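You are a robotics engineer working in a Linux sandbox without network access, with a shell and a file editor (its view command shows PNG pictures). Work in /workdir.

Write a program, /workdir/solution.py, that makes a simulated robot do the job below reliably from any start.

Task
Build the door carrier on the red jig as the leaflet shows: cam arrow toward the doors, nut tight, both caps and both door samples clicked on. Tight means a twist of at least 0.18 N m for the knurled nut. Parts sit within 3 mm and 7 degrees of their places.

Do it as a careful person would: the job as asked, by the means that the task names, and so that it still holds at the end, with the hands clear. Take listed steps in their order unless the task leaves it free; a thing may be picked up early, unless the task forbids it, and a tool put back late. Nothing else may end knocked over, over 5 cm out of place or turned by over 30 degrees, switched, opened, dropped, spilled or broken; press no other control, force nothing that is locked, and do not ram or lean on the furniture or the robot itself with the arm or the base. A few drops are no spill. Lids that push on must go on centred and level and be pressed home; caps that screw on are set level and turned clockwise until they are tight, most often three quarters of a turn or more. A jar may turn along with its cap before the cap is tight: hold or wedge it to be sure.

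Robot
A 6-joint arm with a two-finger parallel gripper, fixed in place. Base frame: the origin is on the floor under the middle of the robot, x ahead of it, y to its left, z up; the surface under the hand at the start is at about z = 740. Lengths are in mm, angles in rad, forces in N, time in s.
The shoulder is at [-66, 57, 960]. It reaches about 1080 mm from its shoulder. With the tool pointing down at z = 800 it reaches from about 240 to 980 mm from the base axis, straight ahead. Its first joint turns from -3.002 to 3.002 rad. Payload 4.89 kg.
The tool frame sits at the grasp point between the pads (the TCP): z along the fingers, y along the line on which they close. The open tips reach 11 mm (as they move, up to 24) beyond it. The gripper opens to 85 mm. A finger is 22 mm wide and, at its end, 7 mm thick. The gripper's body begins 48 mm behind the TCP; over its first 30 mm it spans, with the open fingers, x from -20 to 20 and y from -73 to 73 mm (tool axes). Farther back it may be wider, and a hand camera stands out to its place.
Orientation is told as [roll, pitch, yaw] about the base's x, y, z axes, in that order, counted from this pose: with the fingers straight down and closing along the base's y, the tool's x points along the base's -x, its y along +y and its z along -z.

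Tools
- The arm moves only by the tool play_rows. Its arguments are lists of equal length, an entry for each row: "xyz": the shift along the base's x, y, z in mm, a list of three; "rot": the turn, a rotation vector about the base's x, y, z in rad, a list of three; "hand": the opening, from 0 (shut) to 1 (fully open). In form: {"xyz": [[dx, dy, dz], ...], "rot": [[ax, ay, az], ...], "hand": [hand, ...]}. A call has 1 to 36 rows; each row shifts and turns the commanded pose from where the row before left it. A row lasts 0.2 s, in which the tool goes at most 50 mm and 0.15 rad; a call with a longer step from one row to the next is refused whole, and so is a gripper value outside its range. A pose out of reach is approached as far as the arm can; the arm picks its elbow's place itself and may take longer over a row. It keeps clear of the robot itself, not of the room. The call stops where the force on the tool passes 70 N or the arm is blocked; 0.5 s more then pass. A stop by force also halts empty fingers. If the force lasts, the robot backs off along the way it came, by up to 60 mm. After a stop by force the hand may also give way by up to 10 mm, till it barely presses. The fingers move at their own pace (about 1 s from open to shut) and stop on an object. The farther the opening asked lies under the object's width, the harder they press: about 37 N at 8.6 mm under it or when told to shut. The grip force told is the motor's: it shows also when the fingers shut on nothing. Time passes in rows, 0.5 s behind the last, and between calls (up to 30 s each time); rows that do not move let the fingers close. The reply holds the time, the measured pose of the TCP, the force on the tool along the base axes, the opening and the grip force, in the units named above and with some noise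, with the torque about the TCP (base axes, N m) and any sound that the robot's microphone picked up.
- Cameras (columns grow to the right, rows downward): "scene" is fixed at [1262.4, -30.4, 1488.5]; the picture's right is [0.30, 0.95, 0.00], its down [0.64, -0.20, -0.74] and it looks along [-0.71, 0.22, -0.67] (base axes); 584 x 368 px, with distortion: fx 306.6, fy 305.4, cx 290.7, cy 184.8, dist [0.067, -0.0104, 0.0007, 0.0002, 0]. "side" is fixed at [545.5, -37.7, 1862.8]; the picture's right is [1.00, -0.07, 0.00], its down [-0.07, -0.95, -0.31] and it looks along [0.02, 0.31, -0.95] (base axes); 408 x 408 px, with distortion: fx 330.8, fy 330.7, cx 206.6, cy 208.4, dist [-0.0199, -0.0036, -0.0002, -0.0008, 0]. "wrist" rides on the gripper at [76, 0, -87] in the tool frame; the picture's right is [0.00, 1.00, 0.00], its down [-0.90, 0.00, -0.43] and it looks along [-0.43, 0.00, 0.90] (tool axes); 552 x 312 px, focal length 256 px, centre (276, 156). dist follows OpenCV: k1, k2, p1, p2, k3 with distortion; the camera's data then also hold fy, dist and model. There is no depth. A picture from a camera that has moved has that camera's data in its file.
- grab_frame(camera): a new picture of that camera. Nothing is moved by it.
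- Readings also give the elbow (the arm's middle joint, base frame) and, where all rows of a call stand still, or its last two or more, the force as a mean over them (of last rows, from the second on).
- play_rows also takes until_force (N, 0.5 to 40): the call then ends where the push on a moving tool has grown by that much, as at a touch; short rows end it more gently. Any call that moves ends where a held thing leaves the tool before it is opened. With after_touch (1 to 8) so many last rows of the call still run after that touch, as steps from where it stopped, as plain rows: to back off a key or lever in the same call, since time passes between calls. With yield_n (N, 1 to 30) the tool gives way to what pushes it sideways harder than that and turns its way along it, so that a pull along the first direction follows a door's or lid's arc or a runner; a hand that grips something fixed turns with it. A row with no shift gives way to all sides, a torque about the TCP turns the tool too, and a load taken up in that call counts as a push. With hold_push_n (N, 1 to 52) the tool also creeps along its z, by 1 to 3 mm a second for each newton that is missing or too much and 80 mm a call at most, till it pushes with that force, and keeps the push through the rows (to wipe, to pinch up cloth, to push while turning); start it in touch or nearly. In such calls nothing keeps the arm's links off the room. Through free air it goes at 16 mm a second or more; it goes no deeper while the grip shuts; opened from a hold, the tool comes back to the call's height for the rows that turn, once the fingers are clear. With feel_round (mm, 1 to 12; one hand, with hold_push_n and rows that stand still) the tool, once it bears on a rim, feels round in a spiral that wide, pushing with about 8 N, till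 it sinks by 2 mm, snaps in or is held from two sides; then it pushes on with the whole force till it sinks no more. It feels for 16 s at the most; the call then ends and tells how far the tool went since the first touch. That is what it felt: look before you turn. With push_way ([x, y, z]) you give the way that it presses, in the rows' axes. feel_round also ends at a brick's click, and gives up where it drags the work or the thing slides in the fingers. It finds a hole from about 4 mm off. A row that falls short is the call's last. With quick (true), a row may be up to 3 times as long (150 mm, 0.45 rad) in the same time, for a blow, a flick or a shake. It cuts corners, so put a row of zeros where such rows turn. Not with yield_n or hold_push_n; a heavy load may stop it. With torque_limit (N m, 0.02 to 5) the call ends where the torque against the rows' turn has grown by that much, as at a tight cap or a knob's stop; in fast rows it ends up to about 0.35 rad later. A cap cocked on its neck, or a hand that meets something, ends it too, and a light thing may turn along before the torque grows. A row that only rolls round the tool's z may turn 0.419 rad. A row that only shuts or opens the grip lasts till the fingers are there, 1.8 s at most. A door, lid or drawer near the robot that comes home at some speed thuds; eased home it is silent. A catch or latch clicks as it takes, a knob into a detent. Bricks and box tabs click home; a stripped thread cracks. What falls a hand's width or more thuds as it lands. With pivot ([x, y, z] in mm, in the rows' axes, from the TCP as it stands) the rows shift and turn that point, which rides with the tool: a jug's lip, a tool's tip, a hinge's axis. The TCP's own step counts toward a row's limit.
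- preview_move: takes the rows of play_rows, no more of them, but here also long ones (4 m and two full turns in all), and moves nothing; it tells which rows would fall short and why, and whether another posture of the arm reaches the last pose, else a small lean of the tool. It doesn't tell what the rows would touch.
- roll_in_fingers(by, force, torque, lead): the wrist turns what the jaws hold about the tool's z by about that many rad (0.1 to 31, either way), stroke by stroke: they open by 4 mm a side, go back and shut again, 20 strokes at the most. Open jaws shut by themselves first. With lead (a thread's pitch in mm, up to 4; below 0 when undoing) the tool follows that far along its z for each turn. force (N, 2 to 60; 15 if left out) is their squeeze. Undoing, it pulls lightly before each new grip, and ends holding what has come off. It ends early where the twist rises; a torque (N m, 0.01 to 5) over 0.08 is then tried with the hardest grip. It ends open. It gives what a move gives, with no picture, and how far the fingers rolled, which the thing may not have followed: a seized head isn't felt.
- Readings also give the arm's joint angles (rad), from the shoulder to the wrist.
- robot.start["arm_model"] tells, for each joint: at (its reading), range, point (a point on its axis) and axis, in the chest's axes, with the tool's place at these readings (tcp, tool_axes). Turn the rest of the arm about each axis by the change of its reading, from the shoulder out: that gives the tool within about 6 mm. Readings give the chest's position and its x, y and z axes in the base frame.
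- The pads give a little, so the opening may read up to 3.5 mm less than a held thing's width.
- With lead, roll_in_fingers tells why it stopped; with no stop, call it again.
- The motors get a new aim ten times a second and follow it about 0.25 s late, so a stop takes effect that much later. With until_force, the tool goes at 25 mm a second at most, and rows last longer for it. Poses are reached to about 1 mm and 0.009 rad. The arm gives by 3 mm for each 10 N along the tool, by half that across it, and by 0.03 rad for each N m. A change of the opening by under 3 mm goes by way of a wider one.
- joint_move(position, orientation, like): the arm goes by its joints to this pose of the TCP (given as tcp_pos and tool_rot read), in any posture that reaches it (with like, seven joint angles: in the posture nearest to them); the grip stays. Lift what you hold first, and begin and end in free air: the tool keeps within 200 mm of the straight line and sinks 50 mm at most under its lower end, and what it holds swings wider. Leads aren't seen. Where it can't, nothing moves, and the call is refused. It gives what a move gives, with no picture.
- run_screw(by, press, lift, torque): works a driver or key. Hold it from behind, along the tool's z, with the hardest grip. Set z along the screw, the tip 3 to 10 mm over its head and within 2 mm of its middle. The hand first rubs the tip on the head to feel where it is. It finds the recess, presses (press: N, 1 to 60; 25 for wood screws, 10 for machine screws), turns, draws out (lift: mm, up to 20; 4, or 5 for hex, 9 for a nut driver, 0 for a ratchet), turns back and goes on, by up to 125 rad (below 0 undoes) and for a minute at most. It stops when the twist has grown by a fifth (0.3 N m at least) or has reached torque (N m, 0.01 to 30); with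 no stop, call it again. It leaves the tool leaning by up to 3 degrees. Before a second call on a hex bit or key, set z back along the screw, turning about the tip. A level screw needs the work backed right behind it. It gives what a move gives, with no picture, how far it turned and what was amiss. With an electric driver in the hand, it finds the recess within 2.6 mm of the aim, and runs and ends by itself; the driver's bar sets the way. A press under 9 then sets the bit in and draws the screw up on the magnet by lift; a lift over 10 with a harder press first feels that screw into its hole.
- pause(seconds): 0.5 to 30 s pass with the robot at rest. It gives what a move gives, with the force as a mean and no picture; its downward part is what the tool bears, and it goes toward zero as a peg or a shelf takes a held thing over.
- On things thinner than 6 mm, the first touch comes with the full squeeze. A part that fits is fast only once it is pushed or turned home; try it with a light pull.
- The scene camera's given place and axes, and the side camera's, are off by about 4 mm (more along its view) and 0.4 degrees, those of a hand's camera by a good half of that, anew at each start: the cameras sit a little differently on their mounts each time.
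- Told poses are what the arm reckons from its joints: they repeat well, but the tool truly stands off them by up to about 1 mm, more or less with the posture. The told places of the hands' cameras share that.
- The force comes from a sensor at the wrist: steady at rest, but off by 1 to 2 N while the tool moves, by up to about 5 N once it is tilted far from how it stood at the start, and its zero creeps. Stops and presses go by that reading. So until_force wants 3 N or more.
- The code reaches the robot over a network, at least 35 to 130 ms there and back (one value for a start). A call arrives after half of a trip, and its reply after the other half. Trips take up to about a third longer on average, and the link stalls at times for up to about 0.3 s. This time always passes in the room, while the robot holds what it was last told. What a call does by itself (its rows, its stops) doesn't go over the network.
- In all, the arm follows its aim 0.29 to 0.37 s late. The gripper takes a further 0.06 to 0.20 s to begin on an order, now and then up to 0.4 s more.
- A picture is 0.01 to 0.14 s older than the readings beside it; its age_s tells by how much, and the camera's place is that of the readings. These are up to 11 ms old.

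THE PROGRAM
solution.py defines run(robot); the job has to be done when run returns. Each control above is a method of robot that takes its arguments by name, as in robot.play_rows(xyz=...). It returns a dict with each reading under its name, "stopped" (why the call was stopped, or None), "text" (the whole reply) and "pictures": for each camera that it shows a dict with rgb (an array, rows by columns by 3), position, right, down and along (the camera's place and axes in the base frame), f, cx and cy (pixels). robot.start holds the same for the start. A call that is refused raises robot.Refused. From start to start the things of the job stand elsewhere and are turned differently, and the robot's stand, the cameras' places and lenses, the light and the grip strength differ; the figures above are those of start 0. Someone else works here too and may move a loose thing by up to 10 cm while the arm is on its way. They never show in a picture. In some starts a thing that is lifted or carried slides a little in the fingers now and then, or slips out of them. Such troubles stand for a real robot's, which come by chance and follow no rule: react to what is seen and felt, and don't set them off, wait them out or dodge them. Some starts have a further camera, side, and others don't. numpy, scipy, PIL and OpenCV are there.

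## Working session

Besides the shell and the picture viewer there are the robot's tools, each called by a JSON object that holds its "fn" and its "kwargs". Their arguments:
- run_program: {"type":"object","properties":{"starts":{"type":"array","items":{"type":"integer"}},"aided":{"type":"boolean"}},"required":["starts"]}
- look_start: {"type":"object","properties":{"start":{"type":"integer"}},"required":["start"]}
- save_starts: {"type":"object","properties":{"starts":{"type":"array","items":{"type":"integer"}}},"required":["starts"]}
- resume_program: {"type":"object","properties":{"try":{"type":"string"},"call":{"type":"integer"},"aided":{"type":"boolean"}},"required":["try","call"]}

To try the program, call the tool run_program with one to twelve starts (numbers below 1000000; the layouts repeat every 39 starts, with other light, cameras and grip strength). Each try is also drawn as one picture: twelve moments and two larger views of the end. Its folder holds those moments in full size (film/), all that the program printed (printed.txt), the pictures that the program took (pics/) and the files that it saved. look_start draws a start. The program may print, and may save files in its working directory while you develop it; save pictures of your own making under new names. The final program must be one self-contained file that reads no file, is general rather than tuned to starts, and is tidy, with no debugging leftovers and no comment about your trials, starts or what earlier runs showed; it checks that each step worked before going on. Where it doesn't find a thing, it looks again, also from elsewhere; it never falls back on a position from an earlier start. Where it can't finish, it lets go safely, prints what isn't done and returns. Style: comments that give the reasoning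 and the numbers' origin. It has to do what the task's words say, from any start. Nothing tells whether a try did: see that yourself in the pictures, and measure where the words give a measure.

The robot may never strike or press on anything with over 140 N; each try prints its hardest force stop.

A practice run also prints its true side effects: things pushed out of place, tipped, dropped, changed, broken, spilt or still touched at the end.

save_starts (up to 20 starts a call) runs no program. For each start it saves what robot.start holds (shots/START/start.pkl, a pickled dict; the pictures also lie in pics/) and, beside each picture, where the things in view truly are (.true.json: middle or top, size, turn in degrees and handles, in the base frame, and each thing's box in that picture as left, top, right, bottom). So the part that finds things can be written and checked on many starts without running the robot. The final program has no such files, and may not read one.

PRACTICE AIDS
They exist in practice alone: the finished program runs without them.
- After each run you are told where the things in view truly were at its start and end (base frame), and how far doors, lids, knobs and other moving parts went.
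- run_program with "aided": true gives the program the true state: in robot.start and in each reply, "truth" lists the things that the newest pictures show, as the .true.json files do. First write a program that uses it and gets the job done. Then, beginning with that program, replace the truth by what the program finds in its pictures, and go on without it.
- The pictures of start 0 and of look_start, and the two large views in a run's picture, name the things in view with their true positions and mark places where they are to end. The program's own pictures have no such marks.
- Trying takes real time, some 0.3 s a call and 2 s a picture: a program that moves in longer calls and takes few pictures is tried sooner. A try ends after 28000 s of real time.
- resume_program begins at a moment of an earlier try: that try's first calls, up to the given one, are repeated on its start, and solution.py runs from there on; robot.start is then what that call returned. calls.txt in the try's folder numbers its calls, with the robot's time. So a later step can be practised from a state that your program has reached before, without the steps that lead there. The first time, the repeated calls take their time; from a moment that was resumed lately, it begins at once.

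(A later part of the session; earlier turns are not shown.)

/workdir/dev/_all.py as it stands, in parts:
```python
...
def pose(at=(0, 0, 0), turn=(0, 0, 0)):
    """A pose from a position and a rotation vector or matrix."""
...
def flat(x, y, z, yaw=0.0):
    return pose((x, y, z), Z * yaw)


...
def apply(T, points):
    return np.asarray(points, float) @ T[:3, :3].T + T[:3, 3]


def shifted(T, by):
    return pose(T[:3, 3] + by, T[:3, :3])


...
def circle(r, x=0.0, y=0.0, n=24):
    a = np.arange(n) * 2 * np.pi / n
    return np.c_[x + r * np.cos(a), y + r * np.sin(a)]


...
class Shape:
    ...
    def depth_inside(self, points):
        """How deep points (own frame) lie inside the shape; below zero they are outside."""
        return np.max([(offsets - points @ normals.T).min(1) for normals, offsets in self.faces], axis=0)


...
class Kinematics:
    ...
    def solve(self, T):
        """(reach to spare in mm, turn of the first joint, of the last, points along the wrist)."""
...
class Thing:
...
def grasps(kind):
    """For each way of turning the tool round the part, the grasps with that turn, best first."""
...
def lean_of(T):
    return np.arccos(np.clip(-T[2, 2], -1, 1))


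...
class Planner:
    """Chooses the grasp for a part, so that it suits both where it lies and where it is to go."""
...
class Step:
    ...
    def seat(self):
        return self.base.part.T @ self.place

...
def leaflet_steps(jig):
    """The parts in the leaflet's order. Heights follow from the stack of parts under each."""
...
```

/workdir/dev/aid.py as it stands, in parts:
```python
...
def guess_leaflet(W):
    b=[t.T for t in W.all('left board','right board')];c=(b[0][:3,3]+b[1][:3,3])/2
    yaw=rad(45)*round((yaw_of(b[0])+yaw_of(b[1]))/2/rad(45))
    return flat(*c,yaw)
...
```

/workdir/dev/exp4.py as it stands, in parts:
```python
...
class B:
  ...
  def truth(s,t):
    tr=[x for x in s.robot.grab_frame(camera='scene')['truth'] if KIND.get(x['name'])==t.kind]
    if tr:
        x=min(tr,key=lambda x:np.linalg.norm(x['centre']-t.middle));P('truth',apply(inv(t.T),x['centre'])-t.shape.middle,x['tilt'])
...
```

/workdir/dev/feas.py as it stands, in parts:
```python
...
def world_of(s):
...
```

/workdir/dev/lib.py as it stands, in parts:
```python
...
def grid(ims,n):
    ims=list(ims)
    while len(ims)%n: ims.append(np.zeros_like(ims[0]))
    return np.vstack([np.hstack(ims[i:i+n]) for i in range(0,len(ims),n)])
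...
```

```bash
cd /workdir; cat src/g_grasp.py src/h_steps.py
```

```text
# ======================================================================================
# Choosing how to hold a part
# ======================================================================================

def holder_handles(side):
    return [(Y, 44.8, [(28, -6.5 * side, 14), (40, -6.5 * side, 14), (16, -6.5 * side, 14)]),
            (Z, 27.0, [(25, 0, 13.5), (25, -8 * side, 13.5), (25, 8 * side, 13.5)])]


# Opposite faces to grip: closing axis, width, and points between them (the best first).
# A door is held by its panel: fingers on the block would meet the holder before the click.
HANDLES = {
    "arm": [(Y, 36.0, [(90, 0, -8.5), (64, 0, 0.7), (150, 0, -15.7)]),
            (unit(np.array([22, 0, 62.2])), 11.8, [(90, 0, -8.5), (90, 10, -8.5), (90, -10, -8.5)])],
    "left holder": holder_handles(-1),
    "right holder": holder_handles(1),
    "door": [(Y, 22.4, [(25.5, -6.6, 88), (-25.5, -6.6, 88)]), (X, 25.0, [(0, 15, 86.5)]),
             (Y, 17.8, [(47, -8.9, 88), (-47, -8.9, 88), (48, -8.9, 50), (-48, -8.9, 50), (0, -8.9, 12)])],
    "damper": [(Y, 14.0, [(0, 0, 13), (0, 0, 9), (12, 0, 13), (-12, 0, 13)]), (Z, 18.0, [(0, 0, 9)]),
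               (X, 50.0, [(0, 3.5, 13.5), (0, -3.5, 13.5)])],
    "cam": [(flat(0, 0, 0, rad(turn))[:3, 1], 56.0, [(0, 0, 6), (0, 0, 8)]) for turn in (0, 15, -15, 30, -30)]
           + [(Z, 12.0, [(-18, 0, 6), (0, 18, 6), (0, -18, 6)])],
    "nut": [(Y, 33.0, [(0, 0, 7.5), (0, 0, 10)])],
    "bush": [(Y, 26.0, [(0, 0, 4), (0, 0, 5.3)])],
    "cap": [(Y, 20.0, [(0, 0, 7), (0, 0, 9.5)])],
}
STAND_OFF = 45.0  # mm back along the fingers, where the hand looks once more


class Grasp:
    """The tool's pose G in the part's frame. `depth`: how far the tips reach past the point."""

    def __init__(self, kind, R, width, point, depth, offset, rank):
        self.kind, self.width = kind, width
        self.G = pose(point + R @ (offset, 0, depth - tip_reach(width)), R)
        self.tips = apply(self.G, ring(rect(-11, 11, -width / 2 - 7, width / 2 + 7), tip_reach(width)))
        self.cost = 0.4 * rank + 2.5 / depth + (offset / 9) ** 2

    def clear(self):
        """Whether the hand gets there and shuts without meeting the rest of the part."""
        shape = SHAPES[self.kind]
        points = np.abs(apply(inv(self.G), np.r_[shape.skin, shape.points]) + (0, 0, 500)) - (0, 0, 500)
        return not any(((points[:, 0] < max(-low[0], high[0]) + 1) & (points[:, 1] > low[1]) & (points[:, 1] < high[1] + 1)
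                        & (points[:, 2] < high[2] + 1)).any() for low, high in hand_boxes(self.width + 12, self.width + 1.6))


@functools.lru_cache(None)
def grasps(kind):
    """For each way of turning the tool round the part, the grasps with that turn, best first."""
    groups = []
    for closing, width, points in HANDLES[kind]:
        first = unit(np.cross(closing, np.cross(closing, Z if abs(closing[2]) < 0.9 else Y)))
        for angle, sign in itertools.product(rad(np.arange(0, 360, 15)), (1, -1)):
            approach = apply(pose(turn=closing * angle), first)
            R = np.array([np.cross(sign * closing, approach), sign * closing, approach]).T
            groups.append(sorted((Grasp(kind, R, width, np.array(point, float), depth, offset, rank)
                                  for rank, point in enumerate(points) for depth in (2, 2.7, 3.5, 5, 8, 10)
                                  for offset in (0, 4, -4, 8, -8)), key=lambda g: g.cost))
    return groups


def lean_of(T):
    return np.arccos(np.clip(-T[2, 2], -1, 1))


def spins(kind, T, step=15):
    return [T @ flat(0, 0, 0, a) for a in rad(np.arange(0, 360 if kind in ROUND else 1, step))]


@functools.lru_cache(None)
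def comes_to_rest(kind, up):
    """Which direction of a part points up in the end, if it is let go with `up` pointing up."""
    shape, up = SHAPES[kind], unit(np.array(up))
    for _ in range(60):
        near = np.r_[[up], apply(pose(turn=turn_between(Z, up)), unit(ring(circle(0.05, n=12), 1)))]
        heights = ((shape.centre - shape.corners) @ near.T).max(0)
        if heights.min() > heights[0] - 0.05:
            break
        up = near[heights.argmin()]
    return up


class Visit:
    """How the hand gets to a pose and away: how wide it opens, and the free pose it starts from."""

    def __init__(self, cost, T, opening, outside):
        self.cost, self.T, self.opening, self.outside = cost, T, opening, outside


class Planner:
    """Chooses the grasp for a part, so that it suits both where it lies and where it is to go."""

    def __init__(self, hand):
        self.hand, self.world, self.kinematics = hand, hand.world, hand.kinematics

    def visit(self, thing, T, width, margins):
        """The best Visit to the tool pose T, opening by one of the margins on each side, or None."""
        def gap(shift, enough):
            return self.world.clearance(shifted(T, shift), boxes, [thing], enough)

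        if not self.kinematics.reaches(T, 2):
            return None
        back, best = -T[:3, 2], None
        for k, margin in enumerate(margins):
            opening = min(width + 2 * margin, FULL_OPENING)
            boxes = hand_boxes(opening, width)
            if best and best.cost < 0.5 * k or gap(0 * Z, 1) < 0.5:
                continue
            beside = min(gap(shift + 4 * Z, 4) for shift in (0 * Z, 15 * back, 30 * back))
            for far in (STAND_OFF, 110) if beside > 0.5 else ():
                if (self.kinematics.reaches(shifted(T, far * back), 2) and self.kinematics.reaches(shifted(T, far * back + 25 * Z))
                        and min(gap(far * back + up * Z, 4) for up in (0, 40, 90)) > 3):
                    cost = 0.5 * k + 0.5 * (4 - beside) + (far > STAND_OFF)
                    if not best or cost < best.cost:
                        best = Visit(cost, T, opening, shifted(T, far * back))
                    break
        return best

    def choose(self, thing, turns, place, shunned=()):
        """The cheapest (pose of the part, grasp, visit to pick, result of `place`), or None.

        turns(R): the cost of ending with the tool turned so in the part's frame, None if it can't.
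        place(grasp): the Visit at the far end, or None. `shunned`: tool poses that failed.
        """
        floor = max(thing.shape.lowest(thing.T), self.world.table)
        now = self.kinematics.lean_and_spin(self.hand.aim)[3]
        options, placed = [], {}
        for group in grasps(thing.kind):
            ends = [(T, T @ group[0].G) for T in spins(thing.kind, thing.T)]
            ends = [(T, A) for T, A in ends if lean_of(A) < rad(64) and self.kinematics.reaches(A, -8)]
            far_cost = turns(group[0].G) if ends else None
            for T, A in ends if far_cost is not None else ():
                cost = far_cost + 2.2 * lean_of(A) ** 2 + 0.08 * abs(self.kinematics.lean_and_spin(A)[3] - now)
                cost += 3 * any(np.linalg.norm(rotvec(A @ inv(B))) < rad(20) for B in shunned)
                options.append((cost, T, group))
        best = None
        for cost, T, group in sorted(options, key=lambda o: o[0])[:260]:
            tried = 0
            for grasp in group:
                if tried == 3 or best and cost + grasp.cost > best[0]:
                    break
                if apply(T, grasp.tips)[:, 2].min() < floor + 1 or placed.get(grasp, True) is None or not grasp.clear:
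                    continue
                if grasp not in placed:
                    placed[grasp] = place(grasp)
                if placed[grasp]:
                    tried += 1
                    pick = self.visit(thing, T @ grasp.G, grasp.width, (6.5, 3.5))
                    if pick and (not best or cost + grasp.cost + pick.cost + placed[grasp].cost < best[0]):
                        best = cost + grasp.cost + pick.cost + placed[grasp].cost, T, grasp, pick, placed[grasp]
        return best

    def seat_visit(self, thing, step, G, width):
        """The best Visit that puts the part, held as G says, into its seat. Sets .seat on it."""
        best, foot = None, self.kinematics.foot
        ways = [(S, S @ G) for S in spins(thing.kind, step.seat(), 22.5)]
        ways = [(S, B, 0.1 * abs(self.kinematics.solve(B)[2])) for S, B in ways
                if self.kinematics.reaches(shifted(B, -step.way() * (step.entry + 22)))]
        for S, B, cost in sorted(ways, key=lambda w: w[2]):
            visit = self.visit(thing, B, width, (4, 2.5)) if not best or cost < best.cost else None
            if visit and (not best or visit.cost + cost < best.cost):
                best, visit.cost, visit.seat = visit, visit.cost + cost, S
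        return best

    def direct(self, thing, step, shunned=()):
        """A grasp that takes the part straight to its seat."""
        def turns(G):
            lean = lean_of(G)
            reached = lean < rad(47) and any(self.kinematics.reaches(S @ G, -8) for S in spins(thing.kind, step.seat(), 45))
            return 4 * lean ** 2 if reached else None

        def place(grasp):
            if grasp.tips[:, 2].min() >= step.floor:
                return self.seat_visit(thing, step, grasp.G, grasp.width)
        return self.choose(thing, turns, place, shunned)

    def free_spots(self, thing):
        """Places on the table with room round them, in easy reach, the roomiest and nearest first."""
        world = self.world
        free = (world.heights([0], [thing])[0] <= world.table) & (world.top > 0)
        room = world.CELL * cv2.distanceTransform(ndimage.binary_opening(free, disc(3)).astype(np.uint8), cv2.DIST_L2, 5)
        xy = world.CORNER + world.CELL * np.argwhere(room > thing.shape.radius + 12)
        out = np.linalg.norm(xy - self.kinematics.foot[:2], axis=1)
        rating = (np.minimum(room[world.cells(xy)], thing.shape.radius + 85) - 0.05 * np.linalg.norm(xy - thing.middle[:2], axis=1)
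                  - np.maximum(np.abs(out - 600) - 170, 0))
        spots = []
        while len(spots) < 5 and len(xy):
            spots.append(xy[rating.argmax()])
            far = np.linalg.norm(xy - spots[-1], axis=1) > 90
            xy, rating = xy[far], rating[far]
        return spots

    def tipping(self, kind, G):
        """(cost, lean) at which to let go of a part, so that it comes to lie as upright as can be."""
        options = []
        for lean in rad(np.arange(-55, 56, 11)):
            up = (G @ inv(pose(turn=Y * lean) @ pose(turn=DOWN)))[:3, 2]
            end = comes_to_rest(kind, tuple(up.round(3)))
            fall = turn_between(end, up)
            farther = apply(pose(turn=unit(fall) * rad(10)), up)  # it must still get there from 10 degrees farther off
            if np.linalg.norm(fall) < rad(8) or comes_to_rest(kind, tuple(farther.round(3))) @ end > 0.95:
                left = np.arccos(np.clip(abs(end[2]) if kind in TWO_FACED else end[2], -1, 1))
                options.append((3 * max(left - 0.2, 0) + 2.5 * fall @ fall + 2 * lean ** 2, lean))
        return min(options, default=(None, None))

    def table_visit(self, thing, G, width, lean, spots):
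        """The best Visit that lays the part, held as G says, on a free spot."""
        best = None
        for k, (x, y) in enumerate(spots):
            for yaw in rad(np.arange(0, 360, 30)):
                R = flat(0, 0, 0, yaw) @ pose(turn=Y * lean) @ pose(turn=DOWN) @ inv(G)
                B = thing.shape.lying(R, x, y, self.world.table) @ G
                lacking = self.world.table + 1 - apply(B, [(11, 0, tip_reach(width)), (-11, 0, tip_reach(width))])[:, 2].min()
                cost = 0.15 * k + 0.1 * abs(self.kinematics.solve(B)[2]) + 0.3 * max(lacking, 0)
                if lacking < 4 and (not best or cost < best.cost):
                    visit = self.visit(thing, shifted(B, Z * max(lacking, 0)), width, (5,))
                    if visit and (not best or visit.cost + cost < best.cost):
                        best, visit.cost = visit, visit.cost + cost
            if best and best.cost < 0.15 * k + 0.6:
                break
        return best

    def by_way_of_table(self, thing, shunned=()):
        """A grasp that lays the part down elsewhere, more upright than it is if it isn't."""
        spots = self.free_spots(thing)
        tipping = functools.lru_cache(None)(lambda R: self.tipping(thing.kind, pose(turn=np.reshape(R, (3, 3)))))

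        def place(grasp):
            return self.table_visit(thing, grasp.G, grasp.width, tipping(tuple(grasp.G[:3, :3].flat))[1], spots)
        return self.choose(thing, lambda G: tipping(tuple(G[:3, :3].flat))[0], place, shunned)


# ======================================================================================
# The leaflet's steps
# ======================================================================================

class Step:
    """One part to put on.

    base: the step whose part carries the seat; place: the seat in that part's frame;
    entry: how far before the seat the part first meets something; along: the way it goes in;
    floor: the height on the part below which fingers would meet what lies round the seat.
    """

    def __init__(self, kind, name, base=None, place=None, entry=0.0, floor=-np.inf, along=-Z):
        self.kind, self.name, self.base, self.place = kind, name, base, place
        self.entry, self.floor, self.along = entry, floor, along
        self.part = None

    def seat(self):
        return self.base.part.T @ self.place

    def way(self):
        return self.seat()[:3, :3] @ self.along


def leaflet_steps(jig):
    """The parts in the leaflet's order. Heights follow from the stack of parts under each."""
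    def pair(kind, base, place, **more):
        return {side: Step(kind.format(word), f"{word} {kind.split()[-1]}", base[side], place(side), **more)
                for side, word in SIDES.items()}

    stand = Step("jig", "jig")
    stand.part = jig
    on_jig = dict.fromkeys(SIDES, stand)
    arms = pair("arm", on_jig, arm_seat, entry=17)
    dampers = pair("damper", on_jig, lambda side: flat(33 * side, 44.7, 100, rad(90 - 90 * side)), entry=9, floor=9.4)
    cam = Step("cam", "cam", stand, flat(0, 0, 112.8, rad(-90)), entry=26, floor=1)
    nut = Step("nut", "nut", stand, flat(0, 0, 124.8), entry=14, floor=2)
    bushes = pair("bush", arms, lambda side: flat(182, 0, -9.5), entry=46, floor=1)
    holders = pair("{} holder", arms, lambda side: flat(182, 0, -1.5, rad(-90 * side)), entry=38, floor=3)
    caps = pair("cap", arms, lambda side: flat(182, 0, 26.8), entry=10, floor=1)
    doors = pair("door", holders, lambda side: flat(85.7, 0, -74.6, rad(90)), entry=27, along=Y)
    return [*arms.values(), *dampers.values(), cam, nut, *bushes.values(), *holders.values(), *caps.values(), *doors.values()]
```

```bash
cd /workdir; for f in lib aid data feas fake truth closetest exp4 exp5; do echo "#### $f"; cat dev/$f.py; done; ls shots | head -50; ls runs
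```

```text
#### lib
import glob,os,sys,types
def source():
    return ''.join(open(f).read() for f in sorted(glob.glob('/workdir/src/*.py')))
exec(compile(source(),'/workdir/dev/_all.py','exec'),globals())
open('/workdir/dev/_all.py','w').write(source())
np.set_printoptions(precision=2,suppress=True,linewidth=160)
def up(im,k): return cv2.resize(im,None,fx=k,fy=k,interpolation=cv2.INTER_CUBIC)
def gam(im,g=0.75): return (255*(im/255.)**g).astype(np.uint8)
def grid(ims,n):
    ims=list(ims)
    while len(ims)%n: ims.append(np.zeros_like(ims[0]))
    return np.vstack([np.hstack(ims[i:i+n]) for i in range(0,len(ims),n)])
def overlay(view,things,k=3,size=None,at=None,text=None,g=.75):
    im=up(gam(view.rgb[:,:,::-1],g),k).copy();cols=[(0,255,0),(255,0,255),(0,255,255),(255,255,0),(0,0,255)]
    for n,(sh,T) in enumerate(things):
        i=sh.visible(T,view.eye);p=apply(T,sh.points[i]);p=p[view.sees(p,[t for m,t in enumerate(things) if m!=n])]
        for u,v in (view.project(p)+.5)*k-.5:
            cv2.circle(im,(int(round(u)),int(round(v))),1 if k>3.5 else 0,cols[n%5],-1)
            if k<=3.5: im[int(round(v)):int(round(v))+2,int(round(u)):int(round(u))+2]=cols[n%5]
    if size:
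        sh,T=things[0] if things else (None,None)
        c=(view.project(apply(T,sh.middle) if at is None else np.array(at,float))+.5)*k
        im=cv2.getRectSubPix(im,size,(float(np.round(c[0]))+.5,float(np.round(c[1]))+.5))
    if text: cv2.putText(im,text,(3,15),0,.5,(0,255,255),1)
    return im
#### aid
"""development only: truth as Things, and a recording wrapper round the robot"""
from lib import *
import pickle,time,zlib,traceback
KIND={'carrier jig':'jig','carrier arm':'arm','pivot bush':'bush','left door holder':'left holder','right door holder':'right holder','pivot cap':'cap','door sample':'door','knurled nut':'nut','damper':'damper','cam':'cam','leaflet':'leaflet'}
def thing_of(t):
    k=KIND.get(t['name'])
    if not k: return None
    sh=SHAPES[k];yaw=rad(t['yaw']+{'left holder':-90,'right holder':-90,'cam':-90}.get(k,0))
    return Thing(k,flat(*t['centre'],yaw)@flat(*-sh.middle))
def true_things(T):
    out=[x for x in map(thing_of,T) if x]
    for x in list(out):
        if 'holder' in x.kind:
            s=1 if x.kind[0]=='r' else -1
            out.append(Thing(x.kind.split()[0]+' board',x.T@inv(flat(69*s,-125,12,rad(90)))))
    return out
class Rec:
    def __init__(s,robot):
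        s._r=robot;s.start=robot.start;s.Refused=robot.Refused;s.f=open('rec.pkl','wb');s._log('start',{},robot.start);s.n=0
    def _log(s,name,k,r):
        r=dict(r)
        if r.get('pictures'): r['pictures']={c:{**p,'rgb':cv2.imencode('.png',p['rgb'])[1]} for c,p in r['pictures'].items()}
        pickle.dump((name,k,r),s.f);s.f.flush()
    def __getattr__(s,name):
        def f(**k):
            r=getattr(s._r,name)(**k);s.n+=1;s._log(name,k,r);return r
        return f
def load(path):
    out=[]
    with open(path+'/rec.pkl','rb') as f:
        while 1:
            try: n,k,r=pickle.load(f)
            except (EOFError,pickle.UnpicklingError): return out
            for p in (r.get('pictures') or {}).values(): p['rgb']=cv2.imdecode(p['rgb'],1)
            out.append((n,k,r))
def layout(st):
    """the saved truth of the layout that this start shows"""
    import truth as tr
    T=st['truth'];key=lambda t:(t['name'],)+tuple(t['centre'])
    best=max(range(39),key=lambda s:sum(any(t['name']==u['name'] and np.abs(np.subtract(t['centre'],u['centre'])).max()<3 for u in T) for t in tr.truth(s)))
    return best,tr.truth(best)
def guess_leaflet(W):
    b=[t.T for t in W.all('left board','right board')];c=(b[0][:3,3]+b[1][:3,3])/2
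    yaw=rad(45)*round((yaw_of(b[0])+yaw_of(b[1]))/2/rad(45))
    return flat(*c,yaw)
def true_world(st):
    s,T=layout(st);K=Kinematics(st);W=World(K);W.things=true_things(T);B=guess_leaflet(W);best=None
    import truth as tr
    vs=[View(p) for c,p in tr.start(s)['pictures'].items() if c!='wrist']
    for dy in (200,240,280):
      for dx in (-60,0,60):
        for a in (-6,6):
            f=fit(SHAPES['leaflet'],B@flat(dx,dy,0,rad(a)),vs,[18,15,0,0,0,.06])
            if best is None or f.score>best.score: best=f
    W.things.append(Thing('leaflet',best.T));W.set_outline(apply(B,ring(rect(-600,600,-200,560),0)))
    return s,W
#### data
from aid import *
STARTS=(0,2,3,4,5,10,13,16,19,27,34,37)
def dataset(s):
    d=f'/workdir/runs/011_start{s}';L=load(d);lay,tags,th=pickle.load(open(d+'/tags.pkl','rb'))
    mount=Camera();views=[]
    for t in tags:
        r=L[t[0]][2];op=L[t[0]-1][2]['opening'];v=View(r['pictures']['wrist'],mount,op);v.tag=t[1:];v.truth=r['truth'];views.append(v)
    return L[0][2],views,[Thing(k,T) for k,T in th],mount
from exp1 import dp
def big_world(st,views,say=False):
    W=World(Kinematics(st));V=[v for v in views if v.tag[0]=='high'];S=find_table(W,V,[p for c,p in st['pictures'].items() if c!='wrist'])
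    T=find_large(W,V,'jig',np.array([500,250]),700);W.things.append(Thing('jig',T));jig=W.things[0]
    W.things.append(Thing('leaflet',find_large(W,V+S,'leaflet',jig.middle,500)))
    J=[v for v in views if v.tag[0]=='jig'];jig.T=calibrate(jig.shape,jig.T,J)
    for k in range(2):
        T=find_large(W,V,'right board',jig.middle,600);side,T=identify_board(W,V,T)
        W.things.append(Thing(SIDES[side]+' board',T));W.things+=[Thing(k,T@S) for k,S in board_load(side)]
    return W
#### feas
from aid import *
import truth as tr
def world_of(s):
    st=dict(tr.start(s));st['truth']=tr.truth(s);K=Kinematics(st);W=World(K);W.things=true_things(st['truth'])
    B=guess_leaflet(W);W.set_outline(apply(B,ring(rect(-600,600,-230,560),0)))
    V=[View(p) for c,p in st['pictures'].items() if c!='wrist'];P=apply(B,ring(np.random.default_rng(0).uniform((-550,-200),(550,300),(3000,2)),0))
    for v in V:
        x,y=v.project(P[v.sees(P)]).astype(int).T;c=chroma(v.rgb)[y,x];v.camera.learn_cast(c[np.argsort(c[:,0]-c[:,1])[:len(c)//2]])
    T=find_large(W,V,'leaflet',W.all('jig')[0].middle,500)
    if T is None: print(s,'no leaflet')
    else: W.things.append(Thing('leaflet',T))
    class R: start=st
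    return W,Hand(R,W)
if __name__=='__main__':
  for s in map(int,sys.argv[1:]):
    W,H=world_of(s);P=Planner(H);out=[];t0=time.time()
    for t in W.things:
        if t.shape.radius<40: t.T[2,3]=740 if t.T[2,3]<746 else 752 if t.T[2,3]>751 else t.T[2,3]
    for step in leaflet_steps(W.all('jig')[0]):
        t=min([t for t in W.all(step.kind) if not t.built],key=lambda t:np.linalg.norm(t.middle-step.seat()[:3,3]))
        b=P.direct(t,step)
        if not b: out.append('NO:'+step.name+('(stage %s)'%bool(P.by_way_of_table(t))))
        elif b[0]>2.2 or lean_of(b[3].T)>.1: out.append('%s %.1f l%.0f/%.0f'%(step.name,b[0],np.degrees(lean_of(b[3].T)),np.degrees(lean_of(b[4].T))))
        t.T=step.seat();t.built=True;step.part=t
        if step.kind=='door':
            g=min(-u.shape.depth_inside(apply(inv(u.T)@shifted(t.T,-step.way()*k),t.shape.skin)).max() for u in W.all('leaflet','left board','right board') for k in (0,30,50))
            if g<12: out.append('doorgap %.0f'%g)
    print(s,'; '.join(out),round(time.time()-t0),flush=True)
#### fake
"""a kinematic stand-in for the robot: checks that calls are legal and that paths are clear"""
from aid import *
import truth as tr
class Fake:
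    class Refused(Exception): pass
    def __init__(s,n):
        s.start=dict(tr.start(n));s.start['truth']=tr.truth(n);s.T=pose(s.start['tcp_pos'],DOWN);s.t=0;s.op=85.;s.path=[]
    def reply(s):
        return dict(stopped=None,text='',time=s.t,tcp_pos=list(s.T[:3,3]),tool_rot=list(Rotation.from_matrix(s.T[:3,:3]@DOWN).as_euler('xyz')),contact_force=[0,0,0],moment=[0,0,0],opening=s.op,finger_force=0)
    def play_rows(s,xyz,rot,hand,**k):
        assert len(xyz)<=36
        for d,w,h in zip(xyz,rot,hand):
            assert np.linalg.norm(d)<=50 and np.linalg.norm(w)<=.15,(d,w)
            s.T=pose(s.T[:3,3]+d,pose(turn=w)[:3,:3]@s.T[:3,:3]);s.t+=.2;s.op=85*h;s.path.append(s.T)
        s.t+=.7;return s.reply()
    def grab_frame(s,camera):
        C=s.T@HAND_CAMERA
        return dict(pictures={'wrist':dict(rgb=np.zeros((312,552,3),np.uint8),position=C[:3,3],right=C[:3,0],down=C[:3,1],along=C[:3,2],f=256.,cx=276.,cy=156.)})
if __name__=='__main__':
    import exp3,os;os.chdir('/tmp')
    for n in map(int,sys.argv[1:]):
        f=Fake(n);exp3.run(f);_,W=true_world(f.start)
        print(n,f.t,len(f.path),min(W.clearance(T,hand_boxes(85)) for T in f.path),min(W.kinematics.solve(T)[0] for T in f.path))
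#### truth
import json,glob,pickle,numpy as np
def truth(s):
    th={}
    for f in sorted(glob.glob(f'/workdir/shots/{s}/pics/*.true.json')):
        for t in json.load(open(f))['things']:
            th[(t['name'],tuple(t['centre']))]=t
    return list(th.values())
def start(s):
    return pickle.load(open(f'/workdir/shots/{s}/start.pkl','rb'))
#### closetest
import sys; sys.path.insert(0,'/workdir/dev')
from data import *
import truth as tr
ims=[];rng=np.random.default_rng(0)
for s in map(int,sys.argv[1:]):
    st,views,things,cam=dataset(s);W=big_world(st,views);small=[t for t in things if t.shape.radius<40];W.things+=small;t0=time.time();out=[]
    for i in sorted({v.tag[1] for v in views if v.tag[0]=='close'}):
        V=[v for v in views if v.tag==('close',i)];t=things[i]
        tt=min([x for x in V[-1].truth+tr.truth(s%39) if KIND.get(x['name'])==t.kind],key=lambda x:np.linalg.norm(x['centre']-t.middle))
        x,y=t.middle[:2]+rng.uniform(-5,5,2);f=locate(W,V,t.kind,x,y,14,[t])
        d=apply(f.T,t.shape.middle)-tt['centre'];tilt=np.degrees(tilt_of(f.T));dy=np.degrees(wrap(yaw_of(f.T)-yaw_of(t.T))) if t.kind not in ROUND else 0
        txt='%s %.2f %.2f d%.0f t%.0f/%d y%.0f L%.2f'%(t.kind[:3],f.score,f.match,np.linalg.norm(d),tilt,tt['tilt'],dy,min(f.lead,9))
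        if f.lead<1.3 or abs(tilt-tt['tilt'])>2 or abs(dy)>2 or f.score<.55 or f.match<.5: out.append(txt)
        if abs(tilt-tt['tilt'])>4 and not (t.kind in('bush','nut') and abs(180-tilt-tt['tilt'])<4) or abs(dy)>5 or np.linalg.norm(d)>4.5 or tt['tilt']>3:
            ims+=[overlay(v,[(t.shape,f.T)],3 if t.shape.radius<25 else 1.7,(200,170),text=(str(s)+' '+txt)[:17] if k==0 else txt[14:],g=.6) for k,v in enumerate((V*2)[:2])]
    print(s,' | '.join(out),round(time.time()-t0))
cv2.imwrite('/workdir/v/c%s.png'%sys.argv[1],grid(ims,8))
#### exp4
from aid import *
from exp1 import P,dp,tool_at,GR,ENTRY,pivot,holder_seat
CK='/workdir/dev/ck'
os.makedirs(CK,exist_ok=True)
def save(robot,H,start,name):
    pickle.dump(dict(start={k:v for k,v in start.items() if k!='pictures'},things=[(t.kind,t.T,t.built) for t in H.world.things],mount=H.mount,aim=H.aim,asked=H.asked,
        held=H.held and H.world.things.index(H.held),grip=H.grip,top=H.world.top,room=H.world.room,tcp=H.reply['tcp_pos'],time=H.reply['time']),open(f'{CK}/{os.path.basename(os.getcwd())}_{robot.n}_{name}.pkl','wb'))
    P('checkpoint',name,robot.n,H.reply['time'])
def restore(robot,path):
    c=pickle.load(open(path,'rb'));W=World(Kinematics(c['start']));W.top,W.room=c['top'],c['room']
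    for k,T,b in c['things']: W.things.append(Thing(k,T));W.things[-1].built=b
    H=Hand(robot,W);H.mount[:]=c['mount'];H.aim=c['aim'];H.asked=c['asked']
    if c['held'] is not None: H.held,H.grip=W.things[c['held']],c['grip']
    return c['start'],W,H
class B:
  def __init__(s,robot,ck=None):
    s.robot=robot=Rec(robot)
    if ck: s.start,s.W,s.H=restore(robot,ck)
    else:
        s.start=robot.start;_,s.W=true_world(robot.start);s.H=Hand(robot,s.W)
    s.jig=s.W.all('jig')[0]
  def calib(s):
    jig,H=s.jig,s.H;az=np.arctan2(jig.T[1,3],jig.T[0,3]);c=apply(jig.T,(0,-20,100))
    views=[H.look_at(c,d,rad(25),az+rad(h),jig) for h,d in [(-135,230),(-45,170),(45,230),(135,170)]]
    jig.T=calibrate(jig.shape,jig.T,views,H.mount)
  def nxt(s,k): return [t for t in s.W.all(k) if not t.built][0]
  def bring(s,t,seat,way=-Z):
    W,H,jig,K=s.W,s.H,s.jig,s.W.kinematics
    kind=t.kind;p,cl,w=GR[kind];P('==',kind,H.reply['time'])
    opts=[];rnd=kind in('nut','bush','cap')
    for a in (np.arange(0,360,15) if rnd else (0,180)):
        G=tool_at(p,flat(0,0,0,rad(a))[:3,:3]@cl,-Z,w)
        for b in ((0,90,180,270) if rnd else (0,)):
            S=seat@flat(0,0,0,rad(b-a)) if rnd else seat
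            A,B=t.T@G,jig.T@S@G
            g=min(W.clearance(A,hand_boxes(w+14,w),[t]),6),min(W.clearance(B,hand_boxes(w+8,w),[t]),6)
            if K.reaches(shifted(A,Z*60)) and K.reaches(shifted(B,Z*60)): opts.append((-sum(g)+.2*abs(K.solve(A)[2])+.2*abs(K.solve(B)[2]),len(opts),G,S,g))
    _,_,G,S,g=min(opts)
    H.go(shifted(t.T@G,Z*60),w+14);v=[H.picture()]
    f=fit(t.shape,t.T,v,[1.5,1.5,.5,0,0,0 if rnd else .03],W.screens(t));t.T=f.T
    H.settle(shifted(t.T@G,Z*12));H.line(shifted(H.aim,-Z*12))
    H.set_opening(max(0,w-12));v=[H.picture()]
    f=fit(t.shape,t.T,v,[1,1,.3,0,0,0 if rnd else .02],W.screens(t),axes=H.T[:3,:3]);t.T=f.T
    H.held,H.grip=t,inv(H.T)@t.T;P('gaps',np.array(g),'grip',dp(H.grip,inv(G)),round(f.score,2),H.opening)
    H.line(shifted(H.aim,Z*50))
    s.d=d=(jig.T@S)[:3,:3]@way;s.S=S;s.w=w
    s.goal=goal=lambda back=0: shifted(jig.T@S@inv(H.grip),-d*back)
    H.go(goal(ENTRY[kind]+25));v=[H.picture()]
    f=fit(jig.shape,jig.T,v,[1,1,.3,0,0,.002],W.screens(jig),pivot=S[:3,3]);jig.T=f.T
    H.settle(goal(ENTRY[kind]+3))
  def log(s,tag):
    H=s.H;R=(s.jig.T@s.S)[:3,:3]
    P(tag,R.T@(H.T-s.goal())[:3,3],'F',R.T@H.force,'M',R.T@H.reply['moment'],H.reply.get('heard'),(H.reply['stopped'] or '')[:50])
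  def release(s,t):
    H,W=s.H,s.W
    H.held=None;H.set_opening(s.w+8);H.line(shifted(H.aim,Z*50))
    t.T=s.jig.T@s.S;v=[H.picture()]
    f=fit(t.shape,t.T,v,[1,1,1.5,.01,.01,.02],W.screens(t));t.built=True;s.truth(t)
  def truth(s,t):
    tr=[x for x in s.robot.grab_frame(camera='scene')['truth'] if KIND.get(x['name'])==t.kind]
    if tr:
        x=min(tr,key=lambda x:np.linalg.norm(x['centre']-t.middle));P('truth',apply(inv(t.T),x['centre'])-t.shape.middle,x['tilt'])
  def build(s,t,seat):
    H=s.H;kind=t.kind;s.bring(t,seat)
    H.line(shifted(H.aim,s.d*(ENTRY[kind]+5)),2,until_force=7);s.log('in')
    if kind!='nut' and dp(H.T,s.goal())[2]>4:
        H.play([H.aim]*2,hold_push_n=10,feel_round=3);s.log('felt')
    if kind=='nut':
        for k in range(4):
            r=H.call('roll_in_fingers',by=31,force=15,torque=.25,lead=1.5);P(r['text'].split('tcp_pos')[0],r['text'].split('\n')[-1][:200]);s.log('nut')
            if 'twist' in r['text'] or 'torque' in r['text'].split('tcp_pos')[0]: break
    s.release(t);save(s.robot,H,s.start,kind.replace(' ',''))
def run(robot):
    b=B(robot);b.calib();W=b.W
    for s in (1,-1):
        bd=W.all('right board' if s>0 else 'left board')[0]
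        b.build(min([t for t in W.all('arm') if not t.built],key=lambda t:np.linalg.norm(t.middle-bd.middle)),arm_seat(s))
    for s in (1,-1): b.build(b.nxt('damper'),flat(33*s,44.7,100,rad(90-90*s)))
    b.build(b.nxt('cam'),flat(0,0,113,rad(-90)))
    b.build(b.nxt('nut'),flat(0,0,125))
    for s in (1,-1): b.build(b.nxt('bush'),pivot(s))
    for s in (1,-1): b.build(b.nxt('right holder' if s>0 else 'left holder'),holder_seat(s))
    t=b.nxt('cap');b.bring(t,pivot(1)@flat(0,0,35));H=b.H
    H.line(shifted(H.aim,b.d*16),2,until_force=5);b.log('cap');save(b.robot,H,b.start,'captouch')
    for k in range(14):
        H.line(shifted(H.aim,b.d*1));b.log('push')
        if H.reply.get('heard') or abs(H.force[2])>40: P(H.reply['text'].split('tcp_pos')[0]);break
    b.release(t);save(b.robot,H,b.start,'cap')
#### exp5
from exp4 import *
def run(robot):
    b=B(robot,CK+'/013_start21_25_cap2.pkl');H=b.H;W=b.W
    for s in (1,-1):
        GR['door']=((25.5,-6.6,80),Y,22.4) if s>0 else ((46,-8.9,78),Y,17.8)
        bd=W.all('right board' if s>0 else 'left board')[0]
        t=min([t for t in W.all('door') if not t.built],key=lambda t:np.linalg.norm(t.middle-bd.middle))
        h=W.all('right holder' if s>0 else 'left holder')[0]
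        v=[H.look_at(apply(h.T,(50,0,15)),130,rad(35),yaw_of(h.T)+rad(20),h)];v.append(H.look_at(apply(h.T,(50,0,15)),130,rad(45),yaw_of(h.T)-rad(40),h,v))
        f=fit(h.shape,h.T,v,[1,1,1,.01,.01,.04],W.screens(h));P('holder',dp(f.T,h.T),f.score);h.T=f.T
        b.bring(t,inv(b.jig.T)@h.T@flat(61.2+24.5,0,11.5-86.5,rad(90)),Y);save(b.robot,H,b.start,'doorheld')
        H.line(shifted(H.aim,b.d*24),2,until_force=5);b.log('door')
        for k in range(16):
            H.line(shifted(H.aim,b.d*1));b.log('push')
            if H.reply.get('heard') or abs(H.force@b.d)>16: P(H.reply['text'].split('tcp_pos')[0]);break
        if not H.reply.get('heard'): return
        for k in range(3):
            H.line(shifted(H.aim,-b.d*1));b.log('pull')
        H.line(shifted(H.aim,b.d*3));b.log('back')
        H.picture();b.release(t);save(b.robot,H,b.start,'door')
        H.look_at(apply(h.T,(60,0,15)),130,rad(25),yaw_of(h.T)+rad(90),h)
0
1
10
11
12
13
14
15
16
17
18
19
2
20
21
22
23
24
25
26
27
28
29
3
30
31
32
33
34
35
36
37
38
4
5
6
7
8
9
003_start0
004_start0
005_start27
005_start3
005_start37
006_start7
007_start6
008_start6
009_start6
009_start8
010_start17
010_start21
010_start9
011_start0
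011_start10
011_start13
011_start16
011_start19
011_start2
011_start27
011_start3
011_start34
011_start37
011_start4
011_start5
012_start21
012_start9
013_start21
014_start21
```

View /workdir/start0/pics/000_scene.png

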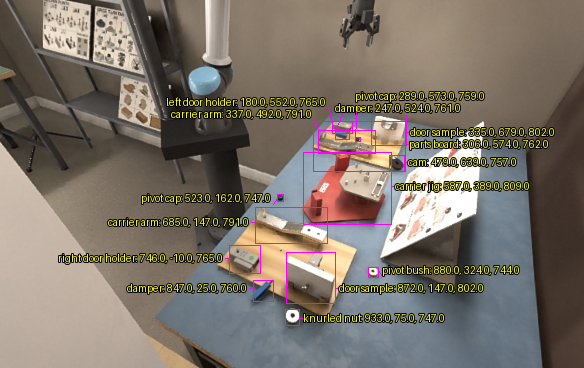

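```bash
cd /workdir/dev; python - <<'E'
import re
s=open('feas.py').read()
s=s.replace("        t=min([t for t in W.all(step.kind) if not t.built],key=lambda t:np.linalg.norm(t.middle-step.seat()[:3,3]))\n",
"        c=[t for t in W.all(step.kind) if not t.built]\n        if not c:\n            out.append('missing '+step.name);t=Thing(step.kind,step.seat());t.built=True;step.part=t;W.things.append(t);continue\n        t=min(c,key=lambda t:np.linalg.norm(t.middle-step.seat()[:3,3]))\n")
open('feas.py','w').write(s)
E
(python feas.py $(seq 2 4 38) > /tmp/f0.txt 2>&1 &  python feas.py $(seq 4 4 38) 5 11 19 > /tmp/f1.txt 2>&1; wait); sleep 20; cat /tmp/f0.txt /tmp/f1.txt; cat ../shots/11/pics/000_scene.true.json | head -c 1500
```

```text
2 right damper 2.1 l15/15; missing left damper; right bush 2.8 l15/15; left bush 6.3 l30/30; doorgap 10; left door 0.9 l15/15 12
6 left cap 1.4 l15/15 5
10 doorgap 2; left door 0.9 l15/15; doorgap -1 3
14 left damper 2.3 l15/15; nut 4.9 l30/30 5
18 right damper 2.0 l15/15; NO:left damper(stage False); NO:nut(stage False); NO:left bush(stage False); right door 1.9 l15/15 9
22 right damper 2.4 l15/15; left damper 5.0 l30/30; nut 1.3 l15/15; NO:right cap(stage False); right door 2.4 l30/30 10
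26 right damper 2.4 l15/15; left damper 3.8 l15/15 5
30 right damper 2.3 l15/15; nut 3.0 l30/30; right bush 2.4 l15/15; right door 0.9 l15/15 6
34 left arm 1.0 l15/15; NO:cam(stage True); NO:right bush(stage False); left bush 6.9 l45/45; right holder 2.3 l30/30; NO:left holder(stage True); right cap 1.8 l15/15; left cap 2.8 l30/30; NO:right door(stage True); doorgap -29; NO:left door(stage True); doorgap -47 12
38 right bush 2.4 l15/15 3
4 right cap 1.3 l15/15; right door 0.8 l15/15; doorgap 2 5
8 NO:left cap(stage False) 16
12 right damper 1.9 l15/15; left damper 4.5 l30/30; nut 1.6 l15/15; right cap 1.4 l15/15; right door 3.1 l30/30 4
16 NO:cam(stage False); left bush 2.7 l15/15; right holder 1.1 l15/15; left holder 1.1 l15/15; right cap 1.3 l15/15; left cap 1.3 l15/15; NO:right door(stage True); doorgap -34; NO:left door(stage True); doorgap -41 12
20 nut 1.4 l15/15; left bush 2.4 l15/15 5
24 right damper 2.1 l15/15; NO:left damper(stage True); NO:left bush(stage False); right door 2.4 l30/30 16
28 nut 1.3 l15/15; right door 2.3 l30/30; left door 1.4 l15/15 4
32 right door 0.9 l15/15 3
36 NO:right damper(stage False); left damper 4.0 l30/30; nut 2.9 l30/30; left bush 2.3 l15/15; left cap 1.4 l15/15; right door 2.4 l30/30 9
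5 right cap 3.8 l30/30; doorgap -14 10
11 nut 3.6 l30/30; right bush 6.0 l30/30; right holder 1.2 l15/15; right cap 1.3 l15/15; NO:right door(stage True); doorgap -47; NO:left door(stage True); doorgap -15 8
19 NO:left damper(stage True); nut 1.4 l15/15; NO:left cap(stage False); left door 1.9 l15/15; doorgap -14 15
{"time_s": 0.0, "things": [{"name": "carrier jig", "centre": [568.0, 572.0, 809.0], "size": [335.0, 231.0, 139.0], "yaw": 131.0, "tilt": 0, "foot_top_z": [740.0, 879.0], "box": [266, 127, 338, 198]}, {"name": "carrier arm", "centre": [285.0, 656.0, 791.0], "size": [225.0, 36.0, 58.0], "yaw": -133.0, "tilt": 0, "foot_top_z": [762.0, 820.0], "box": [219, 115, 273, 140]}, {"name": "damper", "centre": [324.0, 568.0, 749.0], "size": [63.0, 14.0, 19.0], "yaw": -42.0, "tilt": 0, "foot_top_z": [740.0, 759.0], "box": [241, 142, 248, 155]}, {"name": "pivot bush", "centre": [370.0, 921.0, 744.0], "size": [26.0, 26.0, 8.0], "yaw": -123.0, "tilt": 0, "foot_top_z": [740.0, 748.0], "box": [288, 100, 293, 104]}, {"name": "left door holder", "centre": [126.0, 713.0, 765.0], "size": [45.0, 27.0, 82.0], "yaw": 137.0, "tilt": 90, "foot_top_z": [752.0, 779.0], "box": [212, 104, 232, 119]}, {"name": "carrier arm", "centre": [649.0, 324.0, 791.0], "size": [225.0, 36.0, 58.0], "yaw": -135.0, "tilt": 0, "foot_top_z": [762.0, 820.0], "box": [259, 204, 325, 238]}, {"name": "damper", "centre": [763.0, 118.0, 749.0], "size": [63.0, 14.0, 19.0], "yaw": -108.0, "tilt": 0, "foot_top_z": [740.0, 759.0], "box": [292, 284, 307, 303]}, {"name": "pivot bush", "centre": [406.0, 497.0, 744.0], "size": [26.0, 26.0, 8.0], "yaw": 120.0, "tilt": 0, "foot_top_z": [740.0, 748.0], "box": [251, 165, 258, 171]}, {"name": "right door holder", "centre": [711.0, 167.0, 765.0], "size": [45.0, 27.0, 82.0], "yaw":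 135.0, "tilt":
```

{"fn": "look_start", "kwargs": {"start": 11}}

```text
time: 0.0
tcp_pos: [310.7, 524.4, 1106.5]
tool_rot: [0.0, 0.0, 0.0]
contact_force: [0.0, 0.0, 0.0]
moment: [0.0, 0.0, 0.0]
opening: 85.1
finger_force: 0.0
joint angles: [0.892, 0.176, 0.0, 1.47, 1.646, 1.571, 0.892]
elbow: [102.2, 63.0, 1378.3]
chest position: [0.1, -0.1, 960.0]
chest axes: [[1.0, 0.0, 0.0], [0.0, 1.0, 0.0], [0.0, 0.0, 1.0]]
pictures: runs/015_start11/pics/000_scene.png, runs/015_start11/pics/000_wrist.png, runs/015_start11/pics/000_side.png
```

View /workdir/runs/015_start11/pics/000_side.png

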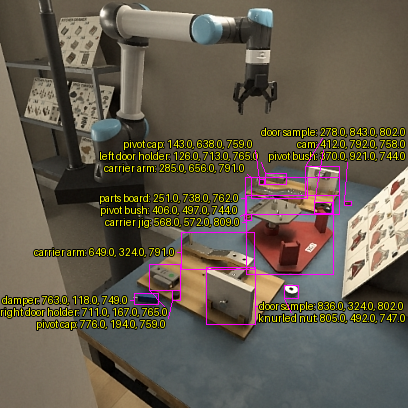

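```bash
cd /workdir/dev; cat > topview.py <<'E'
from feas import *
def draw(W,c,k=.8,size=(560,440),B=None):
    im=np.full((size[1],size[0],3),255,np.uint8)
    Bi=inv(B)
    def px(p):
        q=apply(Bi,p);return np.round(np.c_[size[0]/2+k*q[:,0],size[1]*.6-k*q[:,1]]).astype(np.int32)
    col={'red':(60,60,220),'wood':(120,190,230),'white':(200,200,200),'grey':(130,130,130),'blue':(220,100,30),'brass':(0,190,190),'dark':(0,0,0)}
    sol=[(apply(t.T,s.reshape(-1,3)),COLOUR_OF[t.kind],t) for t in W.things for s in t.shape.solids]
    for p,cn,t in sorted(sol,key=lambda x:x[0][:,2].max()):
        h=cv2.convexHull(px(p))
        if not t.built: cv2.fillConvexPoly(im,h,col[cn])
        cv2.polylines(im,[h],True,(0,160,0) if t.built else (50,50,50),1)
    f=px(np.array([W.kinematics.foot]))[0];cv2.circle(im,tuple(map(int,f)),30,(255,0,0),2)
    return im
if __name__=='__main__':
  ims=[]
  for s in map(int,sys.argv[1:]):
    W,H=world_of(s);B=guess_leaflet(W)
    for step in leaflet_steps(W.all('jig')[0]):
        t=Thing(step.kind,step.seat());t.built=True;step.part=t;W.things.append(t)
    im=draw(W,None,.45,(520,420),B);cv2.putText(im,str(s),(5,20),0,.7,(0,0,0),2);ims.append(im)
  cv2.imwrite('/workdir/v/top.png',grid(ims,3))
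E
python topview.py 5 11 19 16 34 10
```

```text
(no output)
```

View /workdir/v/top.png

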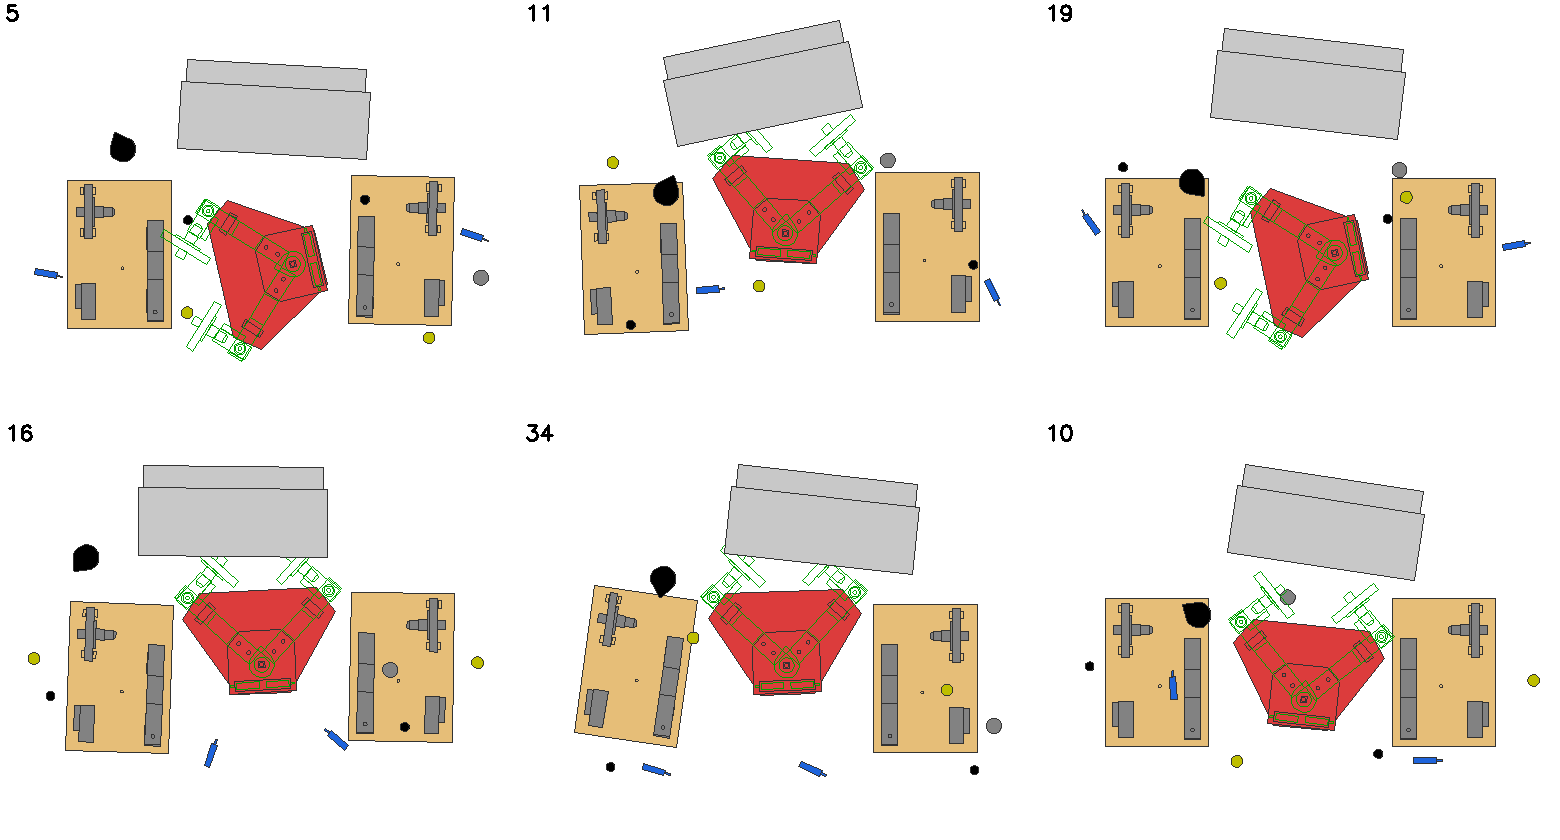

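```bash
cd /workdir/dev; python - <<'E'
from feas import *
print({t['name'] for s in range(39) for t in tr.truth(s)})
for s in (5,11,16,19,34,10,4,2):
    W,H=world_of(s);P=Planner(H);jig=W.all('jig')[0];T0=jig.T.copy();K=W.kinematics
    for t in list(W.things):
        if t.kind not in ('jig','leaflet','left board','right board'): W.things.remove(t)
    base=list(W.things);o=[]
    for d in (0,15,30,45,60):
        jig.T=T0@flat(0,d,0);W.things[:]=base;row=[]
        for step in leaflet_steps(jig):
            t=Thing(step.kind,step.seat());t.built=True;step.part=t;W.things.append(t)
            if step.kind=='door':
                g=[min(-u.shape.depth_inside(apply(inv(u.T)@shifted(t.T,-step.way()*k),t.shape.skin)).max() for u in W.all('leaflet','left board','right board')) for k in (0,32)]
                best=None
                for gr in grasps('door'):
                    G=gr[0]
                    if G.width in(22.4,17.8) and lean_of(G.G)<rad(47):
                        for x in (25.5,-25.5):
                            B=t.T@pose((x,-6.6,88),G.G[:3,:3])
                            sp=min(K.solve(shifted(B,-step.way()*k+Z*z))[0] for k,z in((0,0),(32,0),(32,40)))
                            if sp>2 and (best is None or lean_of(B)<best): best=lean_of(B)
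                row.append('%d/%d l%s'%(*g,'-' if best is None else round(np.degrees(best))))
        gj=min(-u.shape.depth_inside(apply(inv(u.T)@jig.T,jig.shape.skin)).max() for u in W.all('leaflet','left board','right board'))
        o.append('%d: '%d+' '.join(row)+' j%d'%gj)
    print(s,' | '.join(o))
E
cat ../runs/011_start34/printed.txt | tail -5; ls ../runs/011_start34 ../runs/011_start34/pics | head -30
```

```text
{'left door holder', 'right door holder', 'carrier arm', 'carrier jig', 'cam', 'pivot bush', 'door sample', 'knurled nut', 'parts board', 'pivot cap', 'damper'}
5 0: 36/13 l0 -5/-13 l0 j48 | 15: 47/20 l0 8/-5 l0 j34 | 30: 62/35 l0 12/6 l0 j19 | 45: 76/49 l0 20/12 l0 j5 | 60: 91/64 l0 34/17 l0 j-5
11 0: -31/-41 l15 16/-1 l15 j23 | 15: -23/-32 l15 28/4 l15 j24 | 30: -12/-23 l15 41/17 l15 j25 | 45: 0/-13 l15 53/29 l0 j26 | 60: 6/0 l0 52/42 l0 j27
16 0: -7/-25 l30 -21/-34 l30 j21 | 15: 0/-15 l15 -8/-23 l15 j23 | 30: 12/-2 l15 0/-13 l15 j24 | 45: 25/4 l15 11/0 l15 j25 | 60: 38/17 l0 24/5 l0 j26
19 0: 39/13 l0 7/-11 l0 j52 | 15: 54/27 l0 12/2 l0 j37 | 30: 69/42 l0 16/12 l0 j23 | 45: 84/57 l0 31/14 l0 j8 | 60: 98/71 l0 46/28 l0 j-5
34 0: 0/-18 l- -29/-41 l- j27 | 15: 3/-11 l- -22/-32 l- j26 | 30: 16/0 l- -9/-23 l45 j26 | 45: 28/6 l45 0/-13 l45 j25 | 60: 41/19 l45 10/0 l30 j25
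10 0: 34/13 l0 23/5 l0 j16 | 15: 46/26 l0 33/18 l0 j17 | 30: 59/39 l0 34/31 l0 j19 | 45: 72/52 l0 36/44 l0 j21 | 60: 85/65 l0 37/57 l0 j22
4 0: 12/12 l0 12/2 l0 j46 | 15: 18/12 l0 18/12 l0 j47 | 30: 33/12 l0 33/12 l0 j32 | 45: 48/25 l0 48/25 l0 j17 | 60: 63/40 l0 63/40 l0 j2
2 0: 12/10 l0 12/12 l0 j24 | 15: 24/12 l0 19/12 l0 j23 | 30: 39/16 l0 34/12 l0 j23 | 45: 54/31 l0 49/27 l0 j18 | 60: 69/46 l0 64/42 l0 j3
cpu 4.078894053
../runs/011_start34:
calls.txt
film
film.png
pics
printed.txt
rec.pkl
solution.py
tags.pkl

../runs/011_start34/pics:
000_scene.json
000_scene.png
000_side.json
000_side.png
000_wrist.json
000_wrist.png
002_wrist.json
002_wrist.png
005_wrist.json
005_wrist.png
007_wrist.json
007_wrist.png
010_wrist.json
010_wrist.png
012_wrist.json
012_wrist.png
015_wrist.json
015_wrist.png
017_wrist.json
```

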